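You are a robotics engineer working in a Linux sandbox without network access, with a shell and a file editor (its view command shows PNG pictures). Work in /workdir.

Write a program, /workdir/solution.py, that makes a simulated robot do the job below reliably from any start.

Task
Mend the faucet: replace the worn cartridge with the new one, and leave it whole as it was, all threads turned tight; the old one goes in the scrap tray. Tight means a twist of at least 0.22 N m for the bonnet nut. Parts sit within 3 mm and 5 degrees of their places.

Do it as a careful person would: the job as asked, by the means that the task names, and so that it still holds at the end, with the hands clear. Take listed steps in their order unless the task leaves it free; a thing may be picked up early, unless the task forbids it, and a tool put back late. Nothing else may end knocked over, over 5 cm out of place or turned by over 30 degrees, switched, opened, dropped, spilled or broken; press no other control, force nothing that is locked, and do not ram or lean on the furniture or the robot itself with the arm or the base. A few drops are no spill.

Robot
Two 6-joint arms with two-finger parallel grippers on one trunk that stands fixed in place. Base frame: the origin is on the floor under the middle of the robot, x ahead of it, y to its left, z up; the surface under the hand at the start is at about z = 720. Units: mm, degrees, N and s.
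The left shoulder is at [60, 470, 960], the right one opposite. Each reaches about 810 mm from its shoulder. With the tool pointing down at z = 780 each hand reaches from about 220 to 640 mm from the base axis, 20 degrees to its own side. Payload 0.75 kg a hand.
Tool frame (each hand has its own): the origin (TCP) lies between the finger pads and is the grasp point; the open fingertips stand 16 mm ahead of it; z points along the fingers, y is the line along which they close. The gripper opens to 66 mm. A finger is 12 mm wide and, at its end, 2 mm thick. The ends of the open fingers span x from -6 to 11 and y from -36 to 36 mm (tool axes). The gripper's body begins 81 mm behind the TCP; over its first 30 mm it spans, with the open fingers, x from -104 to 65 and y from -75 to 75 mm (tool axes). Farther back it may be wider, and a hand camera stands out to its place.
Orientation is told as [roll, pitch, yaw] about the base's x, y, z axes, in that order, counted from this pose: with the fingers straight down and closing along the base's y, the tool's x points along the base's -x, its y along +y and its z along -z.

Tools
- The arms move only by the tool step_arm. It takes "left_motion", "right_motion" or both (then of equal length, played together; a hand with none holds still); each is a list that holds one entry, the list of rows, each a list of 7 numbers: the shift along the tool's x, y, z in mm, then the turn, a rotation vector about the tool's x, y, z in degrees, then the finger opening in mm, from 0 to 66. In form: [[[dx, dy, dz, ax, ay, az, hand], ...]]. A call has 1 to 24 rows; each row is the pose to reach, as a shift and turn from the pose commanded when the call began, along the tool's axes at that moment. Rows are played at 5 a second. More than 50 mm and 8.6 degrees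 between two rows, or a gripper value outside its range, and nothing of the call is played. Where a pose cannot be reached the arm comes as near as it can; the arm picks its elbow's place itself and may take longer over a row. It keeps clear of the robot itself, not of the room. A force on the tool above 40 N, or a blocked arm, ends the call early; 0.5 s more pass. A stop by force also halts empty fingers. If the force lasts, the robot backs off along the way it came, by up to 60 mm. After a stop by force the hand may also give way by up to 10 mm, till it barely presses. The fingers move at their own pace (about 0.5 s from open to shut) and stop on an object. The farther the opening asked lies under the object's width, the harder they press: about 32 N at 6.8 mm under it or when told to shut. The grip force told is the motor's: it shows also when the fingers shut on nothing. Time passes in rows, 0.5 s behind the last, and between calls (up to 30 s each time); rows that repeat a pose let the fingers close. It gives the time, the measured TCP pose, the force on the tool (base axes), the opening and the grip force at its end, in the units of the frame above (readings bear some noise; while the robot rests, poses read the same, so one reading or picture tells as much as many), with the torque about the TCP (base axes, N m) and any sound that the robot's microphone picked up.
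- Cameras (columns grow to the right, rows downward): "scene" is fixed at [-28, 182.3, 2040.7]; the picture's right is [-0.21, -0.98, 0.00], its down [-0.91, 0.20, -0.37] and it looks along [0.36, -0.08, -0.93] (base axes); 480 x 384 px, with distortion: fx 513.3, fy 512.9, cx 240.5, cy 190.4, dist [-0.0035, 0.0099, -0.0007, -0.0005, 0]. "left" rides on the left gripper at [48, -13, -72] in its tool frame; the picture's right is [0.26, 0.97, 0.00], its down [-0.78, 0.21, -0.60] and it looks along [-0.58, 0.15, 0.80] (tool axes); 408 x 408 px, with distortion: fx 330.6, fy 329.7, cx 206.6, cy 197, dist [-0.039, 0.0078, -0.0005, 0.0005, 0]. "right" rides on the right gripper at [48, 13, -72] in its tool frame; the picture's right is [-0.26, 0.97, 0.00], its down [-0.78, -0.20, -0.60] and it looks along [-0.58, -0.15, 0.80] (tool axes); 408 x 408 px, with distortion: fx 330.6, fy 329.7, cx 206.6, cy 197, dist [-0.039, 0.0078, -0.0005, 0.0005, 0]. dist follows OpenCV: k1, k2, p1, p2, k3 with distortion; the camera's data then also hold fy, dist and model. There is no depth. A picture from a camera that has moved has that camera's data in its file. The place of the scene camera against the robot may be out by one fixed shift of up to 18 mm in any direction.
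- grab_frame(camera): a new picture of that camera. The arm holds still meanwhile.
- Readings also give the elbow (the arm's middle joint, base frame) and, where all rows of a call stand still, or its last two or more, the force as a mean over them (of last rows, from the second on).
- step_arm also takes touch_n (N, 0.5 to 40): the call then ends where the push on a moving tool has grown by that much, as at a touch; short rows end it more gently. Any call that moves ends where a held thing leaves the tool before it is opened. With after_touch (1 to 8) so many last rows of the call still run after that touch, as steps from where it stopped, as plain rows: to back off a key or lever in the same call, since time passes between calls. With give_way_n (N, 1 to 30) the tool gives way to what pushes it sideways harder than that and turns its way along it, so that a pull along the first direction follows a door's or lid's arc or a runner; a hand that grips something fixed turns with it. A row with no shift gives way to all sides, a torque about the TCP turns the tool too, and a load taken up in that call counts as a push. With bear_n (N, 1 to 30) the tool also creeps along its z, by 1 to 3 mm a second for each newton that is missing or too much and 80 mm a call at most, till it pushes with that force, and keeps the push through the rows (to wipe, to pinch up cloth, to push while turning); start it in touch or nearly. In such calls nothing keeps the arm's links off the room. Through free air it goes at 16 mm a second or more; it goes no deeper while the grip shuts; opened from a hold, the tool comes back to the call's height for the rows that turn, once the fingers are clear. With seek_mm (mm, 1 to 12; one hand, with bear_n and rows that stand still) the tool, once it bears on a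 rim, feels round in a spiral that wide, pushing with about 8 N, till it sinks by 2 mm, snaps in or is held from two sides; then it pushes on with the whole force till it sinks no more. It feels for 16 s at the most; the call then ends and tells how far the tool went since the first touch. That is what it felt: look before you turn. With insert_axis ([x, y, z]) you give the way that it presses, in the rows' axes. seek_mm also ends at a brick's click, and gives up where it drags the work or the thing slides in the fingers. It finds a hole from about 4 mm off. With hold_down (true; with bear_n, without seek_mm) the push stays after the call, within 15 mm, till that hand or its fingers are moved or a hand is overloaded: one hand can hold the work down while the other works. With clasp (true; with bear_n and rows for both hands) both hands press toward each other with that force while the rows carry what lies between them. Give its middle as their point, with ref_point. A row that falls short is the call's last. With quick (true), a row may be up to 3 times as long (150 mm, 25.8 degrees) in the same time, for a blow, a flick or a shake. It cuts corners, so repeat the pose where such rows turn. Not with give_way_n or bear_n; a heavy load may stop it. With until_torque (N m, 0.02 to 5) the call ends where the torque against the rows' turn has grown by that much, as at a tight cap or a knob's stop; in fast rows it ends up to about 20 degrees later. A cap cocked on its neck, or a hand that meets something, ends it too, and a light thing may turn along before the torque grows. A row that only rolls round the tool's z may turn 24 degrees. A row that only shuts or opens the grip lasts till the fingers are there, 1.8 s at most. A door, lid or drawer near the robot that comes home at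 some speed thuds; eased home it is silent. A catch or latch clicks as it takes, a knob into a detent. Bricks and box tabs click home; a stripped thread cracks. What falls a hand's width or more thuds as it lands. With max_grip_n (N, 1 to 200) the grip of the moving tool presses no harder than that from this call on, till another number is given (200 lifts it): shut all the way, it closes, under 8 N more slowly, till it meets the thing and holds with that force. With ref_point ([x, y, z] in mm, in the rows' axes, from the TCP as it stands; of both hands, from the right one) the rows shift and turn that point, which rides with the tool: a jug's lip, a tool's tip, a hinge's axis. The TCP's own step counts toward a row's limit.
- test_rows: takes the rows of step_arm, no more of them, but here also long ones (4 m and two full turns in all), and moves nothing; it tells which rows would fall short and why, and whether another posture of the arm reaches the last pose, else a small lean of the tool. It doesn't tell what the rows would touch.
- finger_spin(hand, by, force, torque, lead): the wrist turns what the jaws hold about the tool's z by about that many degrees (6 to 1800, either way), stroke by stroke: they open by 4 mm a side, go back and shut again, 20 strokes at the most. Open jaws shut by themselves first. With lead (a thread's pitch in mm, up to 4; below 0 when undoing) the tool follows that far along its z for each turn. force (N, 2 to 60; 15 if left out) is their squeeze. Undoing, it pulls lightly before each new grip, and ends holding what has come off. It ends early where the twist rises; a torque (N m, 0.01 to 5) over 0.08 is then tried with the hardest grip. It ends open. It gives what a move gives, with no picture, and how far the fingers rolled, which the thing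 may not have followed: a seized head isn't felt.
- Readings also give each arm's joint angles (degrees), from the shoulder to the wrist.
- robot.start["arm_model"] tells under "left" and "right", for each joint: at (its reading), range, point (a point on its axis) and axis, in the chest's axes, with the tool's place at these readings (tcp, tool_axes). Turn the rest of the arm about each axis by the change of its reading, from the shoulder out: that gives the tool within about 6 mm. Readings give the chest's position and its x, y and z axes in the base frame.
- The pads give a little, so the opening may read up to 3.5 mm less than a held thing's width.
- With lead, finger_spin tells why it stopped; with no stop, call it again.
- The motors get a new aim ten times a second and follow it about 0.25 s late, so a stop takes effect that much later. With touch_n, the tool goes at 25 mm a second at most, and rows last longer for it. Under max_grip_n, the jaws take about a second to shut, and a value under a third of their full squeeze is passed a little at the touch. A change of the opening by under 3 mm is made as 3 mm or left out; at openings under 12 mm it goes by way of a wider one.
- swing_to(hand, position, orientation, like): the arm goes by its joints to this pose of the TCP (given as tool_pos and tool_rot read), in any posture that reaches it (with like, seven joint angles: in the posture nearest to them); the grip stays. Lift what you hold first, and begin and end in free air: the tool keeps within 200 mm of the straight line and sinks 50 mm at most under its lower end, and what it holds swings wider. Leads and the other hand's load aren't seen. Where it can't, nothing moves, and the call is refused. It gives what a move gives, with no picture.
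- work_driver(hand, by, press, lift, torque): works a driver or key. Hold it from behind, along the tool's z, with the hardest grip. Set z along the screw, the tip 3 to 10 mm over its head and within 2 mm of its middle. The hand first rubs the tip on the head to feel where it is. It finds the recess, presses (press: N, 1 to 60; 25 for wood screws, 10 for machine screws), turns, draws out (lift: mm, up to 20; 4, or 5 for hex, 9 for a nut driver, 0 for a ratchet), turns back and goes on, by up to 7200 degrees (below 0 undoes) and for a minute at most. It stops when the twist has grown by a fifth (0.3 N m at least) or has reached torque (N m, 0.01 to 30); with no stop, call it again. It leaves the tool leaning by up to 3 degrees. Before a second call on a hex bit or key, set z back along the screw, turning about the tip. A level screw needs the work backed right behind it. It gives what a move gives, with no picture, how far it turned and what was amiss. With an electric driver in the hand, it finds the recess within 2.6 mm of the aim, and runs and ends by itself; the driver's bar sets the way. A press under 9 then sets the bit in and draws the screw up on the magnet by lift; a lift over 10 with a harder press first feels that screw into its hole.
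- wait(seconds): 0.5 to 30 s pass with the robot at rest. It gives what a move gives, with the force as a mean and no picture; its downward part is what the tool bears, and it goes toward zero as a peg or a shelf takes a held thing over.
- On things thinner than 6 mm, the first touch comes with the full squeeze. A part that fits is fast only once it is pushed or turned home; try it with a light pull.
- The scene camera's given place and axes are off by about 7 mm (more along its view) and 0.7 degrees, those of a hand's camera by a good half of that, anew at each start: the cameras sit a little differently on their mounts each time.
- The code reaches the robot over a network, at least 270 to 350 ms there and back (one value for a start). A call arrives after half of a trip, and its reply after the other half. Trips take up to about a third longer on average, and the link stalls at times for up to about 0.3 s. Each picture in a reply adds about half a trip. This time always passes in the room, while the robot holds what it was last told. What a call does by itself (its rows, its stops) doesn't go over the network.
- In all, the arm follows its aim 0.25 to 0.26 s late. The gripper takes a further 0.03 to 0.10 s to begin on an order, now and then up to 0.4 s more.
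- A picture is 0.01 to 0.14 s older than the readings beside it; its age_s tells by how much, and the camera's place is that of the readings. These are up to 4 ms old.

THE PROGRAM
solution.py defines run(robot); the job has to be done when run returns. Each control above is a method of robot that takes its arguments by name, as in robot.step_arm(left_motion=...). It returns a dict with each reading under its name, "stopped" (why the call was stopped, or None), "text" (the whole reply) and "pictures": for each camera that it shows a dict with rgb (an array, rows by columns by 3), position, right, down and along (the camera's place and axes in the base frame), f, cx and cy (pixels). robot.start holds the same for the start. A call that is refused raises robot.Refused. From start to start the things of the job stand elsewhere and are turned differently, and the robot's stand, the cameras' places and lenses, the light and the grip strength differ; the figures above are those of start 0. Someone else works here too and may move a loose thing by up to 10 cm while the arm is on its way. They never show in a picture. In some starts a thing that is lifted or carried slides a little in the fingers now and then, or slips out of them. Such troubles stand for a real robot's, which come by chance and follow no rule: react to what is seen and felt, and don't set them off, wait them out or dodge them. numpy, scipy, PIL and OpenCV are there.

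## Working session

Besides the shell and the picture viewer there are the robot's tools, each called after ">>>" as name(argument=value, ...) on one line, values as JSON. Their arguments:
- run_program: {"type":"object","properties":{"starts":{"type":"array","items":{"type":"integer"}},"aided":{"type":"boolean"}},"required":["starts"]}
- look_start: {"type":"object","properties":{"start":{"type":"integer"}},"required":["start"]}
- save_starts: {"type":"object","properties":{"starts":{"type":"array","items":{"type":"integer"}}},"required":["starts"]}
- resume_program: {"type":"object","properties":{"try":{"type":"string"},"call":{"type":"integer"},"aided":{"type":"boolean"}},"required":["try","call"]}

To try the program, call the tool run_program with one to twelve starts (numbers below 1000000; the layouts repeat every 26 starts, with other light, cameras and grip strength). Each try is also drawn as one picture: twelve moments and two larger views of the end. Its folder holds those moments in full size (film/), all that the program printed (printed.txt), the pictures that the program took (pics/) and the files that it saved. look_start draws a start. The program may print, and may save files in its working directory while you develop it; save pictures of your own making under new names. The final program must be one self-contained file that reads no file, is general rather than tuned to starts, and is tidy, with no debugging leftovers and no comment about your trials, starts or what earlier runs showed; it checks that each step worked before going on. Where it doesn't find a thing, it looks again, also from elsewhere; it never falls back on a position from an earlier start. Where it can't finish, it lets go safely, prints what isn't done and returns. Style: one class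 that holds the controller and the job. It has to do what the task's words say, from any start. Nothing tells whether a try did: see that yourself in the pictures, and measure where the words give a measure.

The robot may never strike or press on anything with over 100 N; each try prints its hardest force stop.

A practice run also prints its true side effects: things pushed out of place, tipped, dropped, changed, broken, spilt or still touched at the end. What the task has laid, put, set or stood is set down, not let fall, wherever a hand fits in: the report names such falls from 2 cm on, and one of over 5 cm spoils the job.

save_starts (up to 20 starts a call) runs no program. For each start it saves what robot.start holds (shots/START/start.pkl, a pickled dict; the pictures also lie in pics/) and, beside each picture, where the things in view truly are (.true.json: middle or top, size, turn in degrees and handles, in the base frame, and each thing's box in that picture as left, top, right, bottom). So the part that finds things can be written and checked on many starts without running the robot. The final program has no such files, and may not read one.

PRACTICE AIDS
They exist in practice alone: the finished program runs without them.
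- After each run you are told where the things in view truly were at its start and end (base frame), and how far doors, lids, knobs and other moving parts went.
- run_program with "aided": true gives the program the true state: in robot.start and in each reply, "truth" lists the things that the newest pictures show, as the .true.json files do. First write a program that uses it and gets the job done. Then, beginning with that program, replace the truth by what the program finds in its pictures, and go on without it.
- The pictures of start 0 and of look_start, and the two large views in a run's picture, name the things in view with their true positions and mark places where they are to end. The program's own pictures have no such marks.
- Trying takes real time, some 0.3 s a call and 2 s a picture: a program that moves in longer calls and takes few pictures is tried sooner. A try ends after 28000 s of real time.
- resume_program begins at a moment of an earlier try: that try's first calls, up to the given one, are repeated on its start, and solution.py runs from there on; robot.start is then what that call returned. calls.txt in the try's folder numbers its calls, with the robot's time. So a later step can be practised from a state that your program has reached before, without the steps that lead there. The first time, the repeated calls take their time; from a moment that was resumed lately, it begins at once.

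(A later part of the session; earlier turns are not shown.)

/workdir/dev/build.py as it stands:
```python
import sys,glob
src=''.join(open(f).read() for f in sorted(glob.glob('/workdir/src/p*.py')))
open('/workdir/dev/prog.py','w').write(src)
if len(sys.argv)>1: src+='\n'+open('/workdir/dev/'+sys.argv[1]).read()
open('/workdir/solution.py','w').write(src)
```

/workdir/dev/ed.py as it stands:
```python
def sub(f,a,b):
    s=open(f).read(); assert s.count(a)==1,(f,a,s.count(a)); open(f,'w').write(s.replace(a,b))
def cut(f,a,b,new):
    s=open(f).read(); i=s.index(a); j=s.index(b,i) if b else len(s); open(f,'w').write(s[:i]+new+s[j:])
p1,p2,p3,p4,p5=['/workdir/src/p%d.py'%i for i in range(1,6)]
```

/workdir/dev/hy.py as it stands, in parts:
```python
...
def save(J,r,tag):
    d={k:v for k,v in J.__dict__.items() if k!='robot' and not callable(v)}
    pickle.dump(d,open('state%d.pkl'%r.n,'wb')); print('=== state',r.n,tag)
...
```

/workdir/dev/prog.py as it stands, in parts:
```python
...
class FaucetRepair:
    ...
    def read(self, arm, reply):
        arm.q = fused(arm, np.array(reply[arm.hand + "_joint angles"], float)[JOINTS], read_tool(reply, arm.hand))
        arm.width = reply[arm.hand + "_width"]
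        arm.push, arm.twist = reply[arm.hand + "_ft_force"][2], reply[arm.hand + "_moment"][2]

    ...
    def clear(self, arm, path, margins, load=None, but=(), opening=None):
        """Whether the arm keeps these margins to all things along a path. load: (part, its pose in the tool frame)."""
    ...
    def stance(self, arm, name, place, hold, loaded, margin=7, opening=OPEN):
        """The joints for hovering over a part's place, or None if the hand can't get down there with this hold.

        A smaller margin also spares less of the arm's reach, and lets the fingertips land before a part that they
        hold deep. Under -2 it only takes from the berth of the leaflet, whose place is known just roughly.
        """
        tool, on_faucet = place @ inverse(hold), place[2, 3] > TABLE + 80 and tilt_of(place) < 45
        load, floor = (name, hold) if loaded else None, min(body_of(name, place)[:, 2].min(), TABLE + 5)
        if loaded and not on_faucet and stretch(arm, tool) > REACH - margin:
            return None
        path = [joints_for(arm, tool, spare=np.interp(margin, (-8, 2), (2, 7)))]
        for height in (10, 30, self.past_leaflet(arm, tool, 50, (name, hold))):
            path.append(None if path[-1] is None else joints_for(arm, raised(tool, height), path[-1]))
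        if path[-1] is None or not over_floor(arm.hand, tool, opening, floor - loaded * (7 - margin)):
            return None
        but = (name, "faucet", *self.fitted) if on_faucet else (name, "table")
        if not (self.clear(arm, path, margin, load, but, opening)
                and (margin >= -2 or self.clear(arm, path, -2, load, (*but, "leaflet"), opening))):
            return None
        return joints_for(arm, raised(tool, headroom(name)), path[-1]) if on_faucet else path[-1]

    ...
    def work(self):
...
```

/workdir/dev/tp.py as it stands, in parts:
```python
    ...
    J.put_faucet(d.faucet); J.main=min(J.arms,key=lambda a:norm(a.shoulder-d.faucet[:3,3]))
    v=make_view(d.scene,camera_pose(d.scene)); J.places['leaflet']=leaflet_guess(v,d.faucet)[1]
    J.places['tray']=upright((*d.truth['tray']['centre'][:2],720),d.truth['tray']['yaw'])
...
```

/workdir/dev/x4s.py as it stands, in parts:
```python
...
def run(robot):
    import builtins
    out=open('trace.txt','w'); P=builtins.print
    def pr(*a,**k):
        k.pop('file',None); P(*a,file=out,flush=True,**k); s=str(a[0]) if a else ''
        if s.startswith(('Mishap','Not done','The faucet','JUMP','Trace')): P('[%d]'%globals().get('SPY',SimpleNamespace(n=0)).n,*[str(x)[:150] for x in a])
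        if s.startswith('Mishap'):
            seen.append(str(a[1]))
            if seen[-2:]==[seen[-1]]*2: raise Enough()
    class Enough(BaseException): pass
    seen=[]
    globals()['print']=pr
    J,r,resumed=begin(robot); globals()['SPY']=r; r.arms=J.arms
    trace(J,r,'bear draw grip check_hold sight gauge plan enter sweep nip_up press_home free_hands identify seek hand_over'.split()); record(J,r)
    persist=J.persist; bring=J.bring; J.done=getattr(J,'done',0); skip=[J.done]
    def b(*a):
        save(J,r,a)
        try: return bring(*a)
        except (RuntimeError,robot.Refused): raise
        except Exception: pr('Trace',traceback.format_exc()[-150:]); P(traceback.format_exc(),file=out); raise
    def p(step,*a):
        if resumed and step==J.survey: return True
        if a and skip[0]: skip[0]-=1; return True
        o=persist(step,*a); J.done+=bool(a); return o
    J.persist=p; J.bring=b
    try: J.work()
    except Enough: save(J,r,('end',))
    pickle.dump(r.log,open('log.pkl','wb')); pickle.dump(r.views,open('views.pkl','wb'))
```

>>> resume_program(try="047_start73", call=476, aided=true)

```text
start 73: the program ran to its end; ended at 3511 s after 486 calls; force stops 1, the hardest at 41 N; side effects: none; picture: runs/050_start73/film.png
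truly, at the start (base frame, mm): new cartridge middle [348.0, -58.0, 758.0], turned -48.0 degrees; trim dome middle [520.0, 150.0, 856.0], turned -90.0 degrees; faucet lever middle [489.0, 150.0, 892.0], turned -90.0 degrees; scrap tray top [491.0, -31.0, 724.0], turned -174.0 degrees; scrap tray middle [491.0, -31.0, 734.0], turned -174.0 degrees
truly, at the end (base frame, mm): trim dome middle [520.0, 150.0, 856.0], turned -93.0 degrees; faucet lever middle [489.0, 149.0, 892.0], turned -89.0 degrees; worn cartridge middle [467.0, -31.0, 763.0], turned 165.0 degrees; scrap tray top [491.0, -31.0, 724.0], turned -174.0 degrees
-29.87  -3.76] yaw 148/-25 tilt 109/0
 365-372 t3120 identify  lever at [ 526.00  188.00  720.00] score 0.18 | est-true [-172.95   79.20   36.53] yaw -52/-25 tilt 59/0
 372-375 t3138 identify  lever at [ 516.77  148.35  849.00] score 0.00 | est-true [-168.36   37.28  145.26] yaw -175/-25 tilt 38/0
 375-382 t3165 identify  lever at [502.00  -8.00 720.00] score 0.22 | est-true [-197.27 -126.60   -0.57] yaw 179/-25 tilt 163/0
 382-389 t3204 identify  lever at [502.00 -96.00 720.00] score 0.25 | est-true [-191.54 -186.91   -8.76] yaw -4/-25 tilt 99/0
 389-399 t3259 identify  lever at [362.00 -68.00 720.00] score 0.03 | est-true [-427.53 -184.23   30.89] yaw -97/-25 tilt 70/0
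 399-409 t3314 identify  lever at [ 370.00 -120.00  720.00] score 0.08 | est-true [-382.21 -211.06   23.98] yaw -105/-25 tilt 143/0
 409-414 t3344 identify  lever at [474.00 -52.00 720.00] score 0.19 | est-true [-202.09 -176.72  -12.18] yaw -43/-25 tilt 93/0
 414-421 t3375 identify  lever at [ 663.05  136.60  720.00] score 0.56 | est-true [-2.96 -0.08  1.42] yaw -23/-25 tilt 1/0
 346-421 t3375 seek  lever True ['new', 'nut', 'dome']
 421-421 t3375 plan  ('lever', 'faucet') left tool [ 659.56  143.71  740.37] tilt 40 -> [342.78  -2.81 270.00]
 423-424 t3395 sight l lever True | est-true [-3.84 -0.91  0.13] yaw -24/-25 tilt 0/0
 427-428 t3403 grip l w 42.6 hold [ -7.84  -0.00 -18.22  12.24  38.61  33.78]
 429-430 t3406 check_hold l w 42.6 hold [ -6.00  -0.12 -19.66  11.06  38.64  32.60] | est-true [-3.70 -3.37 -0.64] yaw -26/-25 tilt 1/1
 433-434 t3416 check_hold l w 42.6 hold [ -5.95   0.11 -19.76  11.66  38.27  33.79] | est-true [-4.46 -1.83 -0.07] yaw -89/-89 tilt 0/1
 443-444 t3431 sight l lever True | est-true [-3.82 -0.45  0.31] yaw -89/-90 tilt 0/0
 444-444 t3431 plan  ('lever', 'faucet') left tool [344.90  -3.95 741.31] tilt 0 -> faucet
 448-449 t3443 sight l lever True | est-true [-3.74 -1.65 -0.24] yaw -89/-90 tilt 0/0
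 452-453 t3451 grip l w 42.6 hold [ -0.69   0.00 -22.00   0.51   0.09 -35.13]
 454-455 t3454 check_hold l w 42.6 hold [ -0.60   0.12 -21.74   0.89  -0.17 -35.45] | est-true [-4.12 -1.75  0.32] yaw -90/-90 tilt 0/0
 459-460 t3466 check_hold l w 42.6 hold [ -1.41  -0.01 -22.32  -0.87   3.80 -34.54] | est-true [-3.48 -2.50 -0.06] yaw -179/-178 tilt 4/5
   >> 478 step_arm None ['heard: snap']
 482-482 t3498 gauge  lever 1.0 | est-true [-2.73 -0.85  0.00] yaw -180/-179 tilt 0/0
 482-484 t3503 free_hands  
The faucet is mended, and the worn cartridge is in the scrap tray.
```

```bash
cd /workdir; cut -c1-170 runs/050_start73/printed.txt | grep -v "score 0.[0-3]" | head -50; sed -n 1,8p runs/050_start73/printed.txt | cut -c1-170
```

```text
   8-16 t1238 identify  lever at [ 594.00  180.00  720.00] score -0.00 | est-true [-104.89   60.09  -18.22] yaw 155/-25 tilt 85/0
  16-22 t1261 identify  lever at [ 650.00  128.00  720.00] score 0.44 | est-true [ 3.73 -8.91 -7.50] yaw -24/-25 tilt 2/0
  56-65 t1568 identify  lever at [ 600.00  150.00  720.00] score -0.00 | est-true [-96.88  38.59 -21.49] yaw -7/-25 tilt 114/0
  69-78 t1614 identify  lever at [ 600.00  230.00  720.00] score -0.00 | est-true [-110.56  109.68  -17.04] yaw 85/-25 tilt 143/0
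  82-84 t1642 identify  lever at [ 522.00  192.00  720.00] score -0.00 | est-true [-192.84   62.18  -14.40] yaw 109/-25 tilt 174/0
  86-91 t1677 identify  lever at [ 650.00  128.00  720.00] score 0.57 | est-true [-3.54 -2.82 -1.31] yaw -25/-25 tilt 0/0
   1-91 t1677 seek  lever True ['new', 'nut', 'dome']
  91-91 plan RAISES neither arm can bring the lever to the faucet
Mishap: neither arm can bring the lever to the faucet
  91-93 t1697 free_hands  
  96-99 t1714 identify  lever at [ 650.00  128.00  720.00] score 0.42 | est-true [  5.40 -10.43  -9.31] yaw -24/-25 tilt 3/0
  99-108 t1749 identify  lever at [ 590.00  180.00  720.00] score 0.45 | est-true [-7.54  4.73  7.56] yaw -24/-25 tilt 6/0
 130-135 t1911 identify  lever at [ 663.02  136.25  720.00] score 0.47 | est-true [ 0.39 -6.12 -4.46] yaw -25/-25 tilt 1/0
 154-163 t2026 identify  lever at [ 583.02  216.25  720.00] score -0.00 | est-true [-117.99   58.06  -13.84] yaw -96/-25 tilt 126/0
 163-171 t2060 identify  lever at [ 743.02  136.25  720.00] score 0.43 | est-true [ 37.81  44.60   1.28] yaw 86/-25 tilt 118/0
 171-180 t2108 identify  lever at [ 743.02  216.25  720.00] score 0.42 | est-true [54.68 85.92 -7.81] yaw -174/-25 tilt 166/0
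 180-183 t2127 identify  lever at [ 650.00  128.00  720.00] score 0.57 | est-true [-4.04 -1.76 -0.24] yaw -26/-25 tilt 1/0
  93-183 t2127 seek  lever True ['new', 'nut', 'dome']
 183-183 plan RAISES neither arm can bring the lever to the faucet
Mishap: neither arm can bring the lever to the faucet
 183-183 t2127 free_hands  
 186-189 t2162 identify  lever at [ 650.00  128.00  720.00] score 0.64 | est-true [-3.79 -2.10  4.49] yaw -25/-25 tilt 6/0
 183-189 t2162 seek  lever True ['new', 'nut', 'dome']
 189-189 plan RAISES neither arm can bring the lever to the faucet
Mishap: neither arm can bring the lever to the faucet
 189-189 t2162 free_hands  
 192-197 t2203 identify  lever at [ 594.00  180.00  720.00] score -0.00 | est-true [-126.67   65.70  -17.56] yaw -138/-25 tilt 117/0
 236-241 t2442 identify  lever at [ 584.85  216.77  720.00] score -0.00 | est-true [-143.69   98.14  -33.76] yaw 7/-25 tilt 26/0
 241-246 t2468 identify  lever at [ 744.85  136.77  720.00] score 0.44 | est-true [ 42.23 -18.12  -5.31] yaw -86/-25 tilt 127/0
 246-256 t2521 identify  lever at [ 744.85  216.77  720.00] score 0.42 | est-true [ 54.29  97.14   2.92] yaw -88/-25 tilt 82/0
 309-319 t2853 identify  lever at [ 584.85   56.77  720.00] score 0.44 | est-true [-72.60  36.86  43.40] yaw -126/-25 tilt 166/0
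 325-333 t2921 identify  lever at [ 744.85  136.77  720.00] score 0.66 | est-true [-3.72 -1.23 -2.88] yaw -25/-25 tilt 5/0
 189-333 t2921 seek  lever True ['new', 'nut', 'dome']
 333-333 plan RAISES neither arm can bring the lever to the faucet
Mishap: neither arm can bring the lever to the faucet
 333-333 t2921 free_hands  
 336-344 t2983 identify  lever at [ 650.00  128.00  720.00] score 0.74 | est-true [-3.46 -2.25 -0.37] yaw -25/-25 tilt 1/0
 333-344 t2983 seek  lever True ['new', 'nut', 'dome']
 344-344 plan RAISES neither arm can bring the lever to the faucet
Mishap: neither arm can bring the lever to the faucet
 344-346 t3005 free_hands  
 349-352 t3023 identify  lever at [ 650.00  128.00  720.00] score 0.55 | est-true [-4.60 -0.24  2.04] yaw -26/-25 tilt 3/0
 352-354 t3034 identify  lever at [ 694.00  100.00  720.00] score 0.48 | est-true [-3.07 -6.20 -8.32] yaw -24/-25 tilt 5/0
 414-421 t3375 identify  lever at [ 663.05  136.60  720.00] score 0.56 | est-true [-2.96 -0.08  1.42] yaw -23/-25 tilt 1/0
 346-421 t3375 seek  lever True ['new', 'nut', 'dome']
 421-421 t3375 plan  ('lever', 'faucet') left tool [ 659.56  143.71  740.37] tilt 40 -> [342.78  -2.81 270.00]
 423-424 t3395 sight l lever True | est-true [-3.84 -0.91  0.13] yaw -24/-25 tilt 0/0
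 427-428 t3403 grip l w 42.6 hold [ -7.84  -0.00 -18.22  12.24  38.61  33.78]
 429-430 t3406 check_hold l w 42.6 hold [ -6.00  -0.12 -19.66  11.06  38.64  32.60] | est-true [-3.70 -3.37 -0.64] yaw -26/-25 tilt 1/1
 433-434 t3416 check_hold l w 42.6 hold [ -5.95   0.11 -19.76  11.66  38.27  33.79] | est-true [-4.46 -1.83 -0.07] yaw -89/-89 tilt 0/1
   4-6 t1201 identify  lever at [ 516.77  148.35  849.00] score 0.21 | est-true [-130.26   60.28  172.11] yaw 26/-25 tilt 51/0
   6-8 t1208 identify  lever at [ 522.00  192.00  720.00] score 0.00 | est-true [-198.48   80.78  -21.81] yaw 32/-25 tilt 116/0
   8-16 t1238 identify  lever at [ 594.00  180.00  720.00] score -0.00 | est-true [-104.89   60.09  -18.22] yaw 155/-25 tilt 85/0
  16-22 t1261 identify  lever at [ 650.00  128.00  720.00] score 0.44 | est-true [ 3.73 -8.91 -7.50] yaw -24/-25 tilt 2/0
  22-28 t1284 identify  lever at [514.00 -12.00 720.00] score 0.21 | est-true [-161.13 -184.60   15.47] yaw -10/-25 tilt 60/0
  28-28 t1284 identify  lever at [ 694.00  100.00  720.00] score 0.00
  28-28 t1284 identify  lever at [ 746.00   96.00  720.00] score 0.00
  28-32 t1314 identify  lever at [502.00 -92.00 720.00] score 0.15 | est-true [-209.44 -190.76   -6.31] yaw -162/-25 tilt 110/0
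```

```bash
cd /workdir/dev; cat > /tmp/e.py <<'E'
from ed import *
sub(p4,'''        hold deep. Under -2 it only takes from the berth of the leaflet, whose place is known just roughly.
''','''        hold deep. Under -2 it mainly takes from the berth of the leaflet, whose place is known just roughly.
''')
sub(p4,'''self.clear(arm, path, -2, load, (*but, "leaflet"), opening)''','''self.clear(arm, path, margin / 4, load, (*but, "leaflet"), opening)''')
E
PYTHONPATH=.:$PYTHONPATH python /tmp/e.py; python build.py; awk 'length>120{print FILENAME":"FNR":"length}' ../src/p*.py; sed -i 's/leaflet_guess(v,d.faucet)\[1\]/leaflet_guess(v,d.faucet@upright((-205,0,0),180),(120,240),36)[1]/' tp.py; (python tp.py $(seq 0 12) > /tmp/a.txt 2>&1 & python tp.py $(seq 13 25) > /tmp/b.txt 2>&1; wait); cat /tmp/a.txt /tmp/b.txt | sed 's/\[[^]]*\]//g; s/ +[0-9]*//g' | cut -c1-150
```

```text
0 3.1s lever/l dome/l nut/l worn/l worn/r new/l~10 new/l-3 nut/l dome/l-17 lever/l
1 2.9s lever/l dome/l nut/l worn/l worn/r new/l~10 new/l-3 nut/l dome/l-17 lever/l
2 3.2s lever/l dome/l nut/l worn/l worn/r new/l~10 new/l-16 nut/l-6 dome/l-3 lever/l
3 5.7s lever/l dome/l nut/l worn/l worn/r~10 new/l-3 nut/l dome/l-17 lever/l
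4 2.5s lever/l dome/l nut/l worn/l worn/r new/l-16 nut/l dome/l-3 lever/l
5 1.5s lever/r dome/r nut/r worn/r new/r-3 nut/r dome/r lever/r
6 3.0s lever/l dome/l nut/l worn/l worn/r new/r~18 new/l-3 nut/l dome/l-3 lever/l
7 3.1s lever/l dome/l nut/l worn/l worn/r new/r new/l-16 nut/l dome/l-3 lever/l
8 3.1s lever/l dome/l nut/l worn/l worn/r new/r new/l-16 nut/l dome/l-3 lever/l
9 3.1s lever/l dome/l nut/l worn/l worn/r new/r new/l-16 nut/l dome/l-3 lever/l
10 9.9s lever/l dome/l nut/l worn/l worn/r~18 new/l~10 new/l nut/l dome/l-3 lever/l
11 14.5s lever/l dome/l nut/l worn/l worn/r~26 new/l nut/l dome/l-3 lever/l
12 3.0s lever/l dome/l nut/l worn/l worn/r new/l-30 nut/l-6 dome/l-3 lever/l
13 3.4s lever/l dome/l nut/l worn/l worn/r new/l nut/l dome/l lever/l
14 3.1s lever/l dome/l nut/l worn/l worn/r new/r new/l-16 nut/l-6 dome/l-3 lever/l
15 10.0s lever/l dome/l nut/l worn/l worn/r~18 new/l~10 new/l nut/l dome/l-18 lever/l
16 15.5s lever/l dome/l nut/l worn/l worn/r~18 new/l~18 new/l-2 nut/l dome/l-4 lever/l
17 4.0s lever/l dome/l nut/l worn/l worn/r new/r~26 new/l-30 nut/l dome/l-3 lever/l
18 10.5s lever/l dome/l nut/l worn/l worn/r~18 new/r new/l-3 nut/l dome/l-17 lever/l
19 3.5s lever/l dome/l nut/l worn/l worn/r new/l-2 nut/l dome/l-3 lever/l
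20 11.9s lever/l dome/l nut/l worn/l worn/r~18 new/l-31 nut/l dome/l-4 lever/l
21 7.5s lever/l dome/l nut/l worn/l worn/r~10 new/r new/l-16 nut/l-6 dome/l-3 lever/l
22 4.7s lever/l dome/l nut/l worn/l worn/r new/l~19 new/l-16 nut/l dome/l-3 lever/l
23 6.9s lever/l dome/l nut/l worn/l worn/r~10 new/r~10 new/l nut/l dome/l-17 lever/l
24 11.8s lever/l dome/l nut/l worn/l worn/r~18 new/r~26 new/l nut/l dome/l-17 lever/l
25 3.0s lever/l dome/l nut/l worn/l worn/r new/l-17 nut/l-6 dome/l-3 lever/l
```

>>> run_program(starts=[76,77,78,79,80,81,82,83,84,85,86,87])

```text
start 76: the program ran to its end; ended at 916 s after 445 calls; force stops 0; side effects: none; picture: runs/051_start76/film.png
truly, at the start (base frame, mm): new cartridge middle [503.0, 22.0, 758.0], turned 110.0 degrees; trim dome middle [403.0, 120.0, 856.0], turned -45.0 degrees; faucet lever middle [381.0, 98.0, 892.0], turned -45.0 degrees; scrap tray top [601.0, -92.0, 724.0], turned -45.0 degrees; scrap tray middle [601.0, -92.0, 734.0], turned -45.0 degrees
truly, at the end (base frame, mm): trim dome middle [403.0, 120.0, 856.0], turned -45.0 degrees; faucet lever middle [381.0, 99.0, 892.0], turned -45.0 degrees; worn cartridge middle [575.0, -82.0, 763.0], turned -52.0 degrees
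The faucet is mended, and the worn cartridge is in the scrap tray.

start 77: the program ran to its end; ended at 819 s after 407 calls; force stops 1, the hardest at 42 N; side effects: none; picture: runs/051_start77/film.png
truly, at the start (base frame, mm): new cartridge middle [413.0, 52.0, 758.0], turned 25.0 degrees; trim dome middle [520.0, 150.0, 856.0], turned -90.0 degrees; faucet lever middle [489.0, 150.0, 892.0], turned -90.0 degrees; scrap tray top [510.0, -140.0, 724.0], turned -90.0 degrees; scrap tray middle [510.0, -140.0, 734.0], turned -90.0 degrees
truly, at the end (base frame, mm): trim dome middle [520.0, 150.0, 856.0], turned -90.0 degrees; faucet lever middle [489.0, 150.0, 892.0], turned -91.0 degrees; worn cartridge middle [506.0, -140.0, 763.0], turned -55.0 degrees
The faucet is mended, and the worn cartridge is in the scrap tray.

start 78: the program ran to its end; ended at 887 s after 438 calls; force stops 0; side effects: none; picture: runs/051_start78/film.png
truly, at the start (base frame, mm): new cartridge middle [472.0, 15.0, 758.0], turned 68.0 degrees; trim dome middle [403.0, 120.0, 856.0], turned -45.0 degrees; faucet lever middle [381.0, 98.0, 892.0], turned -45.0 degrees; scrap tray top [529.0, -123.0, 724.0], turned 45.0 degrees; scrap tray middle [529.0, -123.0, 734.0], turned 45.0 degrees
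truly, at the end (base frame, mm): trim dome middle [403.0, 120.0, 856.0], turned -45.0 degrees; faucet lever middle [381.0, 98.0, 892.0], turned -45.0 degrees; worn cartridge middle [528.0, -126.0, 763.0], turned -113.0 degrees; scrap tray top [529.0, -123.0, 724.0], turned 45.0 degrees
The faucet is mended, and the worn cartridge is in the scrap tray.

start 79: the program ran to its end; ended at 954 s after 454 calls; force stops 0; side effects: none; picture: runs/051_start79/film.png
truly, at the start (base frame, mm): new cartridge middle [480.0, 8.0, 758.0], turned -52.0 degrees; trim dome middle [403.0, 120.0, 856.0], turned -45.0 degrees; faucet lever middle [381.0, 98.0, 892.0], turned -45.0 degrees; scrap tray top [513.0, -130.0, 724.0], turned -70.0 degrees; scrap tray middle [513.0, -130.0, 734.0], turned -70.0 degrees
truly, at the end (base frame, mm): trim dome middle [403.0, 120.0, 856.0], turned -45.0 degrees; faucet lever middle [381.0, 99.0, 892.0], turned -46.0 degrees; worn cartridge middle [513.0, -128.0, 763.0], turned -54.0 degrees; scrap tray top [513.0, -129.0, 724.0], turned -70.0 degrees
The faucet is mended, and the worn cartridge is in the scrap tray.

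start 80: the program ran to its end; ended at 894 s after 432 calls; force stops 0; side effects: none; picture: runs/051_start80/film.png
truly, at the start (base frame, mm): new cartridge middle [474.0, 20.0, 758.0], turned 44.0 degrees; trim dome middle [520.0, 150.0, 856.0], turned -90.0 degrees; faucet lever middle [489.0, 150.0, 892.0], turned -90.0 degrees; scrap tray top [510.0, -140.0, 724.0], turned -90.0 degrees; scrap tray middle [510.0, -140.0, 734.0], turned -90.0 degrees
truly, at the end (base frame, mm): trim dome middle [520.0, 150.0, 856.0], turned -90.0 degrees; faucet lever middle [489.0, 150.0, 892.0], turned -91.0 degrees; worn cartridge middle [514.0, -138.0, 763.0], turned -52.0 degrees; scrap tray top [510.0, -140.0, 724.0], turned -90.0 degrees
Mishap: the bonnet nut has slipped out of the fingers
The faucet is mended, and the worn cartridge is in the scrap tray.

start 81: the program ran to its end; ended at 839 s after 410 calls; force stops 0; side effects: none; picture: runs/051_start81/film.png
truly, at the start (base frame, mm): new cartridge middle [335.0, -27.0, 758.0], turned -76.0 degrees; trim dome middle [403.0, 120.0, 856.0], turned -45.0 degrees; faucet lever middle [381.0, 98.0, 892.0], turned -45.0 degrees; scrap tray top [542.0, -99.0, 724.0], turned 151.0 degrees; scrap tray middle [542.0, -99.0, 734.0], turned 151.0 degrees
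truly, at the end (base frame, mm): trim dome middle [403.0, 120.0, 856.0], turned -45.0 degrees; faucet lever middle [381.0, 98.0, 892.0], turned -45.0 degrees; worn cartridge middle [514.0, -98.0, 763.0], turned -51.0 degrees; scrap tray top [542.0, -99.0, 724.0], turned 151.0 degrees; faucet leaflet middle [610.0, 411.0, 853.0], turned -47.0 degrees
The faucet is mended, and the worn cartridge is in the scrap tray.

start 82: the program ran to its end; ended at 839 s after 406 calls; force stops 0; side effects: none; picture: runs/051_start82/film.png
truly, at the start (base frame, mm): new cartridge middle [295.0, 37.0, 758.0], turned 145.0 degrees; trim dome middle [420.0, 50.0, 856.0], turned -90.0 degrees; faucet lever middle [389.0, 50.0, 892.0], turned -90.0 degrees; scrap tray top [410.0, -240.0, 724.0], turned -90.0 degrees; scrap tray middle [410.0, -240.0, 734.0], turned -90.0 degrees
truly, at the end (base frame, mm): trim dome middle [420.0, 50.0, 856.0], turned -90.0 degrees; faucet lever middle [389.0, 50.0, 892.0], turned -90.0 degrees; worn cartridge middle [406.0, -239.0, 763.0], turned -56.0 degrees; scrap tray middle [410.0, -240.0, 734.0], turned -90.0 degrees
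The faucet is mended, and the worn cartridge is in the scrap tray.

start 83: the program ran to its end; ended at 758 s after 376 calls; force stops 0; side effects: none; picture: runs/051_start83/film.png
truly, at the start (base frame, mm): new cartridge middle [395.0, -177.0, 758.0], turned 148.0 degrees; trim dome middle [420.0, -50.0, 856.0], turned -90.0 degrees; faucet lever middle [389.0, -50.0, 892.0], turned -90.0 degrees; scrap tray top [410.0, -340.0, 724.0], turned -90.0 degrees; scrap tray middle [410.0, -340.0, 734.0], turned -90.0 degrees
truly, at the end (base frame, mm): new cartridge middle [418.0, -50.0, 853.0], turned -89.0 degrees; trim dome middle [420.0, -50.0, 856.0], turned -81.0 degrees; faucet lever middle [389.0, -50.0, 892.0], turned -90.0 degrees; worn cartridge middle [408.0, -339.0, 763.0], turned -67.0 degrees; scrap tray top [410.0, -340.0, 724.0], turned -90.0 degrees; scrap tray middle [410.0, -340.0, 734.0], turned -90.0 degrees
The faucet is mended, and the worn cartridge is in the scrap tray.

start 84: the program ran to its end; ended at 863 s after 436 calls; force stops 0; side effects: none; picture: runs/051_start84/film.png
truly, at the start (base frame, mm): new cartridge middle [462.0, -9.0, 758.0], turned -175.0 degrees; trim dome middle [403.0, 120.0, 856.0], turned -45.0 degrees; faucet lever middle [381.0, 98.0, 892.0], turned -45.0 degrees; scrap tray top [502.0, -139.0, 724.0], turned -136.0 degrees; scrap tray middle [502.0, -139.0, 734.0], turned -136.0 degrees
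truly, at the end (base frame, mm): trim dome middle [403.0, 120.0, 856.0], turned -52.0 degrees; faucet lever middle [381.0, 99.0, 892.0], turned -45.0 degrees; worn cartridge middle [506.0, -135.0, 763.0], turned -54.0 degrees; scrap tray top [502.0, -139.0, 724.0], turned -136.0 degrees; faucet leaflet middle [563.0, 420.0, 853.0], turned -47.0 degrees
The faucet is mended, and the worn cartridge is in the scrap tray.

start 85: the program ran to its end; ended at 894 s after 438 calls; force stops 0; side effects: none; picture: runs/051_start85/film.png
truly, at the start (base frame, mm): new cartridge middle [459.0, -122.0, 758.0], turned -148.0 degrees; trim dome middle [420.0, 50.0, 856.0], turned -90.0 degrees; faucet lever middle [389.0, 50.0, 892.0], turned -90.0 degrees; scrap tray top [410.0, -240.0, 724.0], turned -90.0 degrees; scrap tray middle [410.0, -240.0, 734.0], turned -90.0 degrees
truly, at the end (base frame, mm): trim dome middle [420.0, 50.0, 856.0], turned -90.0 degrees; faucet lever middle [389.0, 50.0, 892.0], turned -90.0 degrees; worn cartridge middle [415.0, -238.0, 763.0], turned -58.0 degrees; scrap tray top [410.0, -240.0, 724.0], turned -90.0 degrees; scrap tray middle [410.0, -240.0, 734.0], turned -90.0 degrees
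The faucet is mended, and the worn cartridge is in the scrap tray.

start 86: the program ran to its end; ended at 943 s after 449 calls; force stops 0; side effects: none; picture: runs/051_start86/film.png
truly, at the start (base frame, mm): new cartridge middle [348.0, -219.0, 758.0], turned -145.0 degrees; trim dome middle [420.0, 50.0, 856.0], turned -90.0 degrees; faucet lever middle [389.0, 50.0, 892.0], turned -90.0 degrees; scrap tray top [428.0, -105.0, 724.0], turned 160.0 degrees; scrap tray middle [428.0, -105.0, 734.0], turned 160.0 degrees
truly, at the end (base frame, mm): trim dome middle [420.0, 50.0, 856.0], turned -90.0 degrees; faucet lever middle [389.0, 51.0, 892.0], turned -91.0 degrees; worn cartridge middle [430.0, -102.0, 763.0], turned -46.0 degrees; scrap tray top [429.0, -105.0, 724.0], turned 160.0 degrees
The faucet is mended, and the worn cartridge is in the scrap tray.

start 87: the program ran to its end; ended at 949 s after 462 calls; force stops 0; side effects: none; picture: runs/051_start87/film.png
truly, at the start (base frame, mm): new cartridge middle [329.0, -97.0, 758.0], turned -73.0 degrees; trim dome middle [420.0, 50.0, 856.0], turned -90.0 degrees; faucet lever middle [389.0, 50.0, 892.0], turned -90.0 degrees; scrap tray top [468.0, -92.0, 724.0], turned 178.0 degrees; scrap tray middle [468.0, -92.0, 734.0], turned 178.0 degrees
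truly, at the end (base frame, mm): trim dome middle [420.0, 50.0, 856.0], turned 83.0 degrees; faucet lever middle [389.0, 50.0, 892.0], turned -91.0 degrees; worn cartridge middle [469.0, -90.0, 763.0], turned -48.0 degrees; scrap tray top [468.0, -92.0, 724.0], turned 178.0 degrees
Mishap: the dome has slipped out of the fingers
The faucet is mended, and the worn cartridge is in the scrap tray.
```

```bash
cd /workdir/dev; cp ../solution.py valid_v4.py; rm -rf src_v3; cp -r ../src src_v4; cat x7.py
```

```text
exec(open('/workdir/dev/hy.py').read())
def run(robot):
    import builtins
    out=open('trace.txt','w'); P=builtins.print
    def pr(*a,**k):
        k.pop('file',None); P(*a,file=out,flush=True,**k); s=str(a[0]) if a else ''
        if s.startswith(('Mishap','Not done','The faucet','JUMP','Trace')): P('[%d]'%globals().get('SPY',SimpleNamespace(n=0)).n,*[str(x)[:150] for x in a])
    globals()['print']=pr
    J,r,resumed=begin(robot); globals()['SPY']=r; r.arms=J.arms
    trace(J,r,'bear draw grip check_hold sight gauge plan enter sweep nip_up press_home free_hands identify seek hand_over'.split()); record(J,r)
    rng=np.random.default_rng(int(abs(robot.start['left_tool_pos'][0])*10+abs(robot.start['right_tool_pos'][1])*1000)); J.dropped=getattr(J,'dropped',set()); plan_drop=[None]
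    hover_for=J.hover_for; follow=J.follow
    def hf(arm,goal):
        if J.done not in J.dropped and not resumed:
            J.dropped.add(J.done)
            if rng.random()<(0.25,0.5,0.6,0.6,0.6,0.6,0.6,0.5)[J.done]: plan_drop[0]=[true_tool(arm)[:3,3],rng.uniform(8,110)]
        try: return hover_for(arm,goal)
        finally: plan_drop[0]=None
    def fo(arm,path):
        if plan_drop[0] and arm.held:
            far=[norm(true_tool(arm,q)[:3,3]-plan_drop[0][0])>plan_drop[0][1] for q in path]
            if any(far):
                plan_drop[0]=None; follow(arm,path[:far.index(True)+1]); P('[%d] DROP'%r.n,arm.held,np.int32(true_tool(arm)[:3,3])); pr('DROP')
                J.set_jaws(arm,OPEN); J.set_jaws(arm,0)
        return follow(arm,path)
    J.hover_for=hf; J.follow=fo
    seek=J.seek
    def sk(name):
        save(J,r,'seek'); o=seek(name); t=r.truth[name]; P('[%d] seek'%r.n,name,o,np.int32(t['centre']),t['tilt'],o and '%.0f'%tilt_of(J.places[name])); return o
    J.seek=sk
    persist=J.persist; bring=J.bring; J.done=getattr(J,'done',0); skip=[J.done]
    def b(*a):
        save(J,r,a)
        try: return bring(*a)
        except (RuntimeError,robot.Refused): raise
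        except Exception: pr('Trace',traceback.format_exc()[-150:]); P(traceback.format_exc(),file=out); raise
    def p(step,*a):
        if resumed and step==J.survey: return True
        if a and skip[0]: skip[0]-=1; return True
        o=persist(step,*a); J.done+=bool(a); return o
    J.persist=p; J.bring=b
    J.work()
    pickle.dump(r.log,open('log.pkl','wb')); pickle.dump(r.views,open('views.pkl','wb'))
```

```bash
cd /workdir/dev; python - <<'E'
s=open('x7.py').read()
s=s.replace("    globals()['print']=pr\n","""        if s.startswith('Mishap') and 'slipped' not in str(a[1]):
            seen.append(str(a[1]))
            if seen[-3:]==[seen[-1]]*3: raise Enough()
    class Enough(BaseException): pass
    seen=[]
    globals()['print']=pr
""").replace("    J.work()\n","    try: J.work()\n    except Enough: save(J,r,('end',))\n").replace("if s.startswith(('Mishap','Not done','The faucet','JUMP','Trace'))","if s.startswith(('Mishap','Not done','The faucet','JUMP','Trace')) and 'slipped' not in str(a[-1])")
open('x7s.py','w').write(s)
E
python build.py x7s.py
```

```text
(no output)
```

>>> run_program(starts=[54,57,62,66,69,71,74,75], aided=true)

```text
start 54: the program ran to its end; ended at 1641 s after 482 calls; force stops 0; side effects: faucet worn was dropped, not set down; picture: runs/052_start54/film.png
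truly, at the start (base frame, mm): new cartridge middle [474.0, 20.0, 758.0], turned 44.0 degrees; trim dome middle [520.0, 150.0, 856.0], turned -90.0 degrees; faucet lever middle [489.0, 150.0, 892.0], turned -90.0 degrees; scrap tray top [510.0, -140.0, 724.0], turned -90.0 degrees; scrap tray middle [510.0, -140.0, 734.0], turned -90.0 degrees
truly, at the end (base frame, mm): new cartridge middle [474.0, 20.0, 758.0], turned 44.0 degrees; bonnet nut middle [420.0, -224.0, 731.0], turned -97.0 degrees; worn cartridge middle [678.0, 373.0, 736.0], turned 6.0 degrees; scrap tray top [510.0, -140.0, 724.0], turned -90.0 degrees
[44] DROP lever [ 545  241  924]
[116] seek lever True [ 415  384  737] 90 90
[232] DROP nut [ 518  168  922]
[255] seek nut True [ 605  329  731] 180 180
[319] DROP worn [ 504  140  947]
[481] seek worn False [ 678  373  736] 90 False
[481] Not done: the worn cartridge is not brought to the tray.
[481] Not done: the new cartridge is not brought to the faucet.
[481] Not done: the bonnet nut is not brought to the faucet.
[481] Not done: the dome is not brought to the faucet.
[481] Not done: the lever is not brought to the faucet.

start 57: the program ran to its end; ended at 1144 s after 470 calls; force stops 0; side effects: none; picture: runs/052_start57/film.png
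truly, at the start (base frame, mm): new cartridge middle [395.0, -177.0, 758.0], turned 148.0 degrees; trim dome middle [420.0, -50.0, 856.0], turned -90.0 degrees; faucet lever middle [389.0, -50.0, 892.0], turned -90.0 degrees; scrap tray top [410.0, -340.0, 724.0], turned -90.0 degrees; scrap tray middle [410.0, -340.0, 734.0], turned -90.0 degrees
truly, at the end (base frame, mm): new cartridge middle [418.0, -50.0, 854.0], turned -90.0 degrees; bonnet nut middle [469.0, 200.0, 731.0], turned 162.0 degrees; trim dome middle [570.0, -350.0, 736.0], turned -76.0 degrees; faucet lever middle [471.0, -217.0, 739.0], turned -61.0 degrees; worn cartridge middle [414.0, -339.0, 763.0], turned -69.0 degrees; scrap tray top [410.0, -340.0, 724.0], turned -90.0 degrees; faucet leaflet middle [783.0, -64.0, 853.0], turned -81.0 degrees; scrap tray middle [410.0, -340.0, 734.0], turned -90.0 degrees
[76] DROP dome [415 -49 950]
[91] seek dome True [420 -50 857] 0 0
[170] DROP nut [ 376 -116  921]
[193] seek nut True [ 373 -207  731] 180 180
[255] DROP worn [ 441 -137  940]
[272] seek worn True [ 554 -144  737] 90 90
[383] DROP new [ 397 -172  829]
[405] seek new True [ 405 -169  759] 0 0
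[442] Mishap: neither arm can bring the bonnet nut to the faucet
[456] seek nut True [ 469  200  731] 0 0
[456] Mishap: neither arm can bring the bonnet nut to the faucet
[470] seek nut True [ 469  200  731] 0 0
[470] Mishap: neither arm can bring the bonnet nut to the faucet

start 62: the program ran to its end; ended at 1698 s after 713 calls; force stops 0; side effects: none; picture: runs/052_start62/film.png
truly, at the start (base frame, mm): new cartridge middle [454.0, 21.0, 758.0], turned -160.0 degrees; trim dome middle [403.0, 120.0, 856.0], turned -45.0 degrees; faucet lever middle [381.0, 98.0, 892.0], turned -45.0 degrees; scrap tray top [601.0, -92.0, 724.0], turned -45.0 degrees; scrap tray middle [601.0, -92.0, 734.0], turned -45.0 degrees
truly, at the end (base frame, mm): trim dome middle [403.0, 120.0, 856.0], turned -107.0 degrees; faucet lever middle [381.0, 99.0, 892.0], turned -46.0 degrees; worn cartridge middle [576.0, -79.0, 763.0], turned -52.0 degrees; scrap tray top [601.0, -92.0, 724.0], turned -45.0 degrees; faucet leaflet middle [589.0, 398.0, 853.0], turned -28.0 degrees
[78] DROP dome [ 439  178  948]
[115] seek dome True [ 297  393  748] 125 180
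[122] JUMP dome 79 [297.0, 393.0, 748.0] -> [318.0, 387.0, 736.0] tilt 180
[198] DROP nut [ 438  178  934]
[267] seek nut True [ 564  115  747] 121 180
[276] JUMP nut 199 [564.0, 115.0, 747.0] -> [538.0, 131.0, 731.0] tilt 180
[396] DROP new [ 442   50  928]
[415] seek new True [ 486    5  739] 90 90
[608] DROP dome [ 443 -144  830]
[624] seek dome True [ 540 -271  736] 0 0
[713] The faucet is mended, and the worn cartridge is in the scrap tray.

start 66: the program ran to its end; ended at 486 s after 173 calls; force stops 0; side effects: faucet dome on the floor; faucet dome does not stay where it was left; picture: runs/052_start66/film.png
truly, at the start (base frame, mm): new cartridge middle [352.0, -69.0, 758.0], turned -129.0 degrees; trim dome middle [520.0, 150.0, 856.0], turned -90.0 degrees; faucet lever middle [489.0, 150.0, 892.0], turned -90.0 degrees; scrap tray top [510.0, -140.0, 724.0], turned -90.0 degrees; scrap tray middle [510.0, -140.0, 734.0], turned -90.0 degrees
truly, at the end (base frame, mm): new cartridge middle [352.0, -69.0, 758.0], turned -129.0 degrees; bonnet nut middle [520.0, 150.0, 852.0], turned -90.0 degrees; faucet lever middle [363.0, 406.0, 739.0], turned -102.0 degrees; worn cartridge middle [519.0, 150.0, 853.0], turned -90.0 degrees; scrap tray top [510.0, -140.0, 724.0], turned -90.0 degrees
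0, -294165665.0] -> [-122117.0, -74184.0, -294910881.0] tilt 89
[155] JUMP dome 154 [-122117.0, -74184.0, -294910881.0] -> [-126445.0, -76861.0, -316508453.0] tilt 89
[156] JUMP dome 155 [-126445.0, -76861.0, -316508453.0] -> [-127535.0, -77534.0, -322064792.0] tilt 90
[157] JUMP dome 156 [-127535.0, -77534.0, -322064792.0] -> [-128433.0, -78090.0, -326681371.0] tilt 91
[158] JUMP dome 157 [-128433.0, -78090.0, -326681371.0] -> [-128590.0, -78187.0, -327492016.0] tilt 88
[159] JUMP dome 158 [-128590.0, -78187.0, -327492016.0] -> [-133522.0, -81236.0, -353462536.0] tilt 91
[160] JUMP dome 159 [-133522.0, -81236.0, -353462536.0] -> [-135892.0, -82702.0, -366296414.0] tilt 91
[161] JUMP dome 160 [-135892.0, -82702.0, -366296414.0] -> [-136785.0, -83254.0, -371191734.0] tilt 91
[162] JUMP dome 161 [-136785.0, -83254.0, -371191734.0] -> [-136937.0, -83348.0, -372028791.0] tilt 89
[163] JUMP dome 162 [-136937.0, -83348.0, -372028791.0] -> [-140588.0, -85606.0, -392400979.0] tilt 91
[164] JUMP dome 163 [-140588.0, -85606.0, -392400979.0] -> [-140741.0, -85700.0, -393261605.0] tilt 89
[165] JUMP dome 164 [-140741.0, -85700.0, -393261605.0] -> [-143930.0, -87672.0, -411524097.0] tilt 91
[166] JUMP dome 165 [-143930.0, -87672.0, -411524097.0] -> [-145898.0, -88889.0, -422997371.0] tilt 91
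[167] JUMP dome 166 [-145898.0, -88889.0, -422997371.0] -> [-146895.0, -89505.0, -428865679.0] tilt 91
[168] JUMP dome 167 [-146895.0, -89505.0, -428865679.0] -> [-147046.0, -89599.0, -429765383.0] tilt 89
[169] JUMP dome 168 [-147046.0, -89599.0, -429765383.0] -> [-150232.0, -91568.0, -448817580.0] tilt 91
[170] JUMP dome 169 [-150232.0, -91568.0, -448817580.0] -> [-150384.0, -91662.0, -449737963.0] tilt 89
[170] seek dome False [   -150384     -91662 -449737963] 89 False
[170] Not done: the dome is not brought to the table.
[170] Not done: the bonnet nut is not brought to the table.
[170] Not done: the worn cartridge is not brought to the tray.
[170] Not done: the new cartridge is not brought to the faucet.
[170] Not done: the bonnet nut is not brought to the faucet.
[170] Not done: the dome is not brought to the faucet.
[170] Not done: the lever is not brought to the faucet.
[171] JUMP dome 170 [-150384.0, -91662.0, -449737963.0] -> [-152935.0, -93240.0, -465317185.0] tilt 89
[172] JUMP dome 171 [-152935.0, -93240.0, -465317185.0] -> [-154123.0, -93974.0, -472657965.0] tilt 90
[173] JUMP dome 172 [-154123.0, -93974.0, -472657965.0] -> [-156410.0, -95388.0, -486955346.0] tilt 91

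start 69: the program ran to its end; ended at 563 s after 184 calls; force stops 0; side effects: none; picture: runs/052_start69/film.png
truly, at the start (base frame, mm): new cartridge middle [529.0, -51.0, 758.0], turned -147.0 degrees; trim dome middle [420.0, 50.0, 856.0], turned -90.0 degrees; faucet lever middle [389.0, 50.0, 892.0], turned -90.0 degrees; scrap tray top [313.0, -153.0, 724.0], turned -17.0 degrees; scrap tray middle [313.0, -153.0, 734.0], turned -17.0 degrees; faucet leaflet middle [723.0, 67.0, 853.0], turned -87.0 degrees
truly, at the end (base frame, mm): new cartridge middle [529.0, -51.0, 758.0], turned -147.0 degrees; bonnet nut middle [420.0, 50.0, 852.0], turned -90.0 degrees; trim dome middle [666.0, 277.0, 739.0], turned 71.0 degrees; faucet lever middle [467.0, 263.0, 739.0], turned -118.0 degrees; worn cartridge middle [419.0, 50.0, 853.0], turned -90.0 degrees; scrap tray top [313.0, -153.0, 724.0], turned -17.0 degrees; faucet leaflet middle [723.0, 67.0, 853.0], turned -87.0 degrees
[74] DROP dome [ 458  114  953]
[109] seek dome True [ 666  277  739] 168 169
[109] Mishap: neither arm can bring the dome to the table
[121] seek dome True [ 666  277  739] 168 168
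[121] Mishap: neither arm can bring the dome to the table
[184] seek dome True [ 666  277  739] 168 168
[184] Mishap: neither arm can bring the dome to the table

start 71: the program ran to its end; ended at 1664 s after 614 calls; force stops 0; side effects: none; picture: runs/052_start71/film.png
truly, at the start (base frame, mm): new cartridge middle [307.0, -8.0, 758.0], turned 52.0 degrees; trim dome middle [403.0, 120.0, 856.0], turned -45.0 degrees; faucet lever middle [381.0, 98.0, 892.0], turned -45.0 degrees; scrap tray top [480.0, -78.0, 724.0], turned -140.0 degrees; scrap tray middle [480.0, -78.0, 734.0], turned -140.0 degrees; faucet leaflet middle [606.0, 391.0, 853.0], turned -49.0 degrees
truly, at the end (base frame, mm): new cartridge middle [402.0, 119.0, 854.0], turned -46.0 degrees; bonnet nut middle [219.0, 53.0, 731.0], turned 111.0 degrees; trim dome middle [554.0, -263.0, 736.0], turned -108.0 degrees; faucet lever middle [318.0, 361.0, 739.0], turned -112.0 degrees; worn cartridge middle [483.0, -75.0, 763.0], turned -48.0 degrees; scrap tray top [480.0, -78.0, 724.0], turned -140.0 degrees; scrap tray middle [480.0, -78.0, 734.0], turned -140.0 degrees
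[78] DROP dome [ 444  172  934]
[103] seek dome True [ 355  381  749] 118 118
[182] DROP nut [ 424  155  933]
[209] seek nut True [ 553   98  731] 0 0
[238] DROP worn [ 370  101  947]
[260] seek worn True [ 277   31  736] 90 90
[381] DROP nut [ 552  106  875]
[392] seek nut True [ 538   96  731] 0 0
[423] JUMP nut 422 [281.0, -6.0, 731.0] -> [219.0, 53.0, 731.0] tilt 0
[426] Mishap: the fingers have missed the bonnet nut
[445] seek nut True [ 219   53  731] 0 0
[493] Mishap: the bonnet nut does not stay where it is seen
[505] seek nut True [ 219   53  731] 0 0
[553] Mishap: the bonnet nut does not stay where it is seen
[565] seek nut True [ 219   53  731] 0 0
[614] Mishap: the bonnet nut does not stay where it is seen

start 74: the program ran to its end; ended at 1097 s after 359 calls; force stops 0; side effects: none; picture: runs/052_start74/film.png
truly, at the start (base frame, mm): new cartridge middle [547.0, 65.0, 758.0], turned -45.0 degrees; trim dome middle [420.0, 50.0, 856.0], turned -90.0 degrees; faucet lever middle [389.0, 50.0, 892.0], turned -90.0 degrees; scrap tray top [304.0, -133.0, 724.0], turned -63.0 degrees; scrap tray middle [304.0, -133.0, 734.0], turned -63.0 degrees
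truly, at the end (base frame, mm): new cartridge middle [547.0, 65.0, 758.0], turned -45.0 degrees; bonnet nut middle [420.0, 50.0, 852.0], turned -90.0 degrees; trim dome middle [760.0, 140.0, 739.0], turned 46.0 degrees; faucet lever middle [466.0, 264.0, 739.0], turned -118.0 degrees; worn cartridge middle [419.0, 50.0, 853.0], turned -90.0 degrees; scrap tray top [304.0, -133.0, 724.0], turned -63.0 degrees
[76] DROP dome [ 475  142  949]
[187] seek dome True [ 760  140  739] 180 90
[246] Mishap: the dome does not stay where it is seen
[356] seek dome False [ 760  140  739] 180 False
[356] Not done: the dome is not brought to the table.
[356] Not done: the bonnet nut is not brought to the table.
[356] Not done: the worn cartridge is not brought to the tray.
[356] Not done: the new cartridge is not brought to the faucet.
[356] Not done: the bonnet nut is not brought to the faucet.
[356] Not done: the dome is not brought to the faucet.
[356] Not done: the lever is not brought to the faucet.

start 75: the program ran to its end; ended at 1883 s after 792 calls; force stops 1, the hardest at 41 N; side effects: none; picture: runs/052_start75/film.png
truly, at the start (base frame, mm): new cartridge middle [454.0, -36.0, 758.0], turned 39.0 degrees; trim dome middle [474.0, 120.0, 856.0], turned -45.0 degrees; faucet lever middle [452.0, 98.0, 892.0], turned -45.0 degrees; scrap tray top [573.0, -115.0, 724.0], turned 62.0 degrees
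truly, at the end (base frame, mm): trim dome middle [474.0, 120.0, 856.0], turned -27.0 degrees; faucet lever middle [452.0, 99.0, 892.0], turned -46.0 degrees; worn cartridge middle [576.0, -115.0, 763.0], turned -55.0 degrees; scrap tray top [573.0, -115.0, 724.0], turned 62.0 degrees
[73] DROP dome [ 492  167  938]
[103] seek dome True [ 683  176  736] 180 180
[187] DROP nut [ 485  210  923]
[216] seek nut True [ 618  274  731] 180 180
[344] DROP new [391 -18 846]
[364] seek new True [400 -12 759] 0 0
[448] DROP nut [ 549 -228  831]
[464] seek nut True [ 567 -223  731] 0 0
[569] DROP dome [ 444 -122  830]
[586] seek dome True [ 456 -111  736] 0 0
[638] seek dome True [ 386   21  736] 0 0
[675] DROP lever [ 383  304  893]
[687] seek lever True [ 498  381  737] 90 90
[792] The faucet is mended, and the worn cartridge is in the scrap tray.
```

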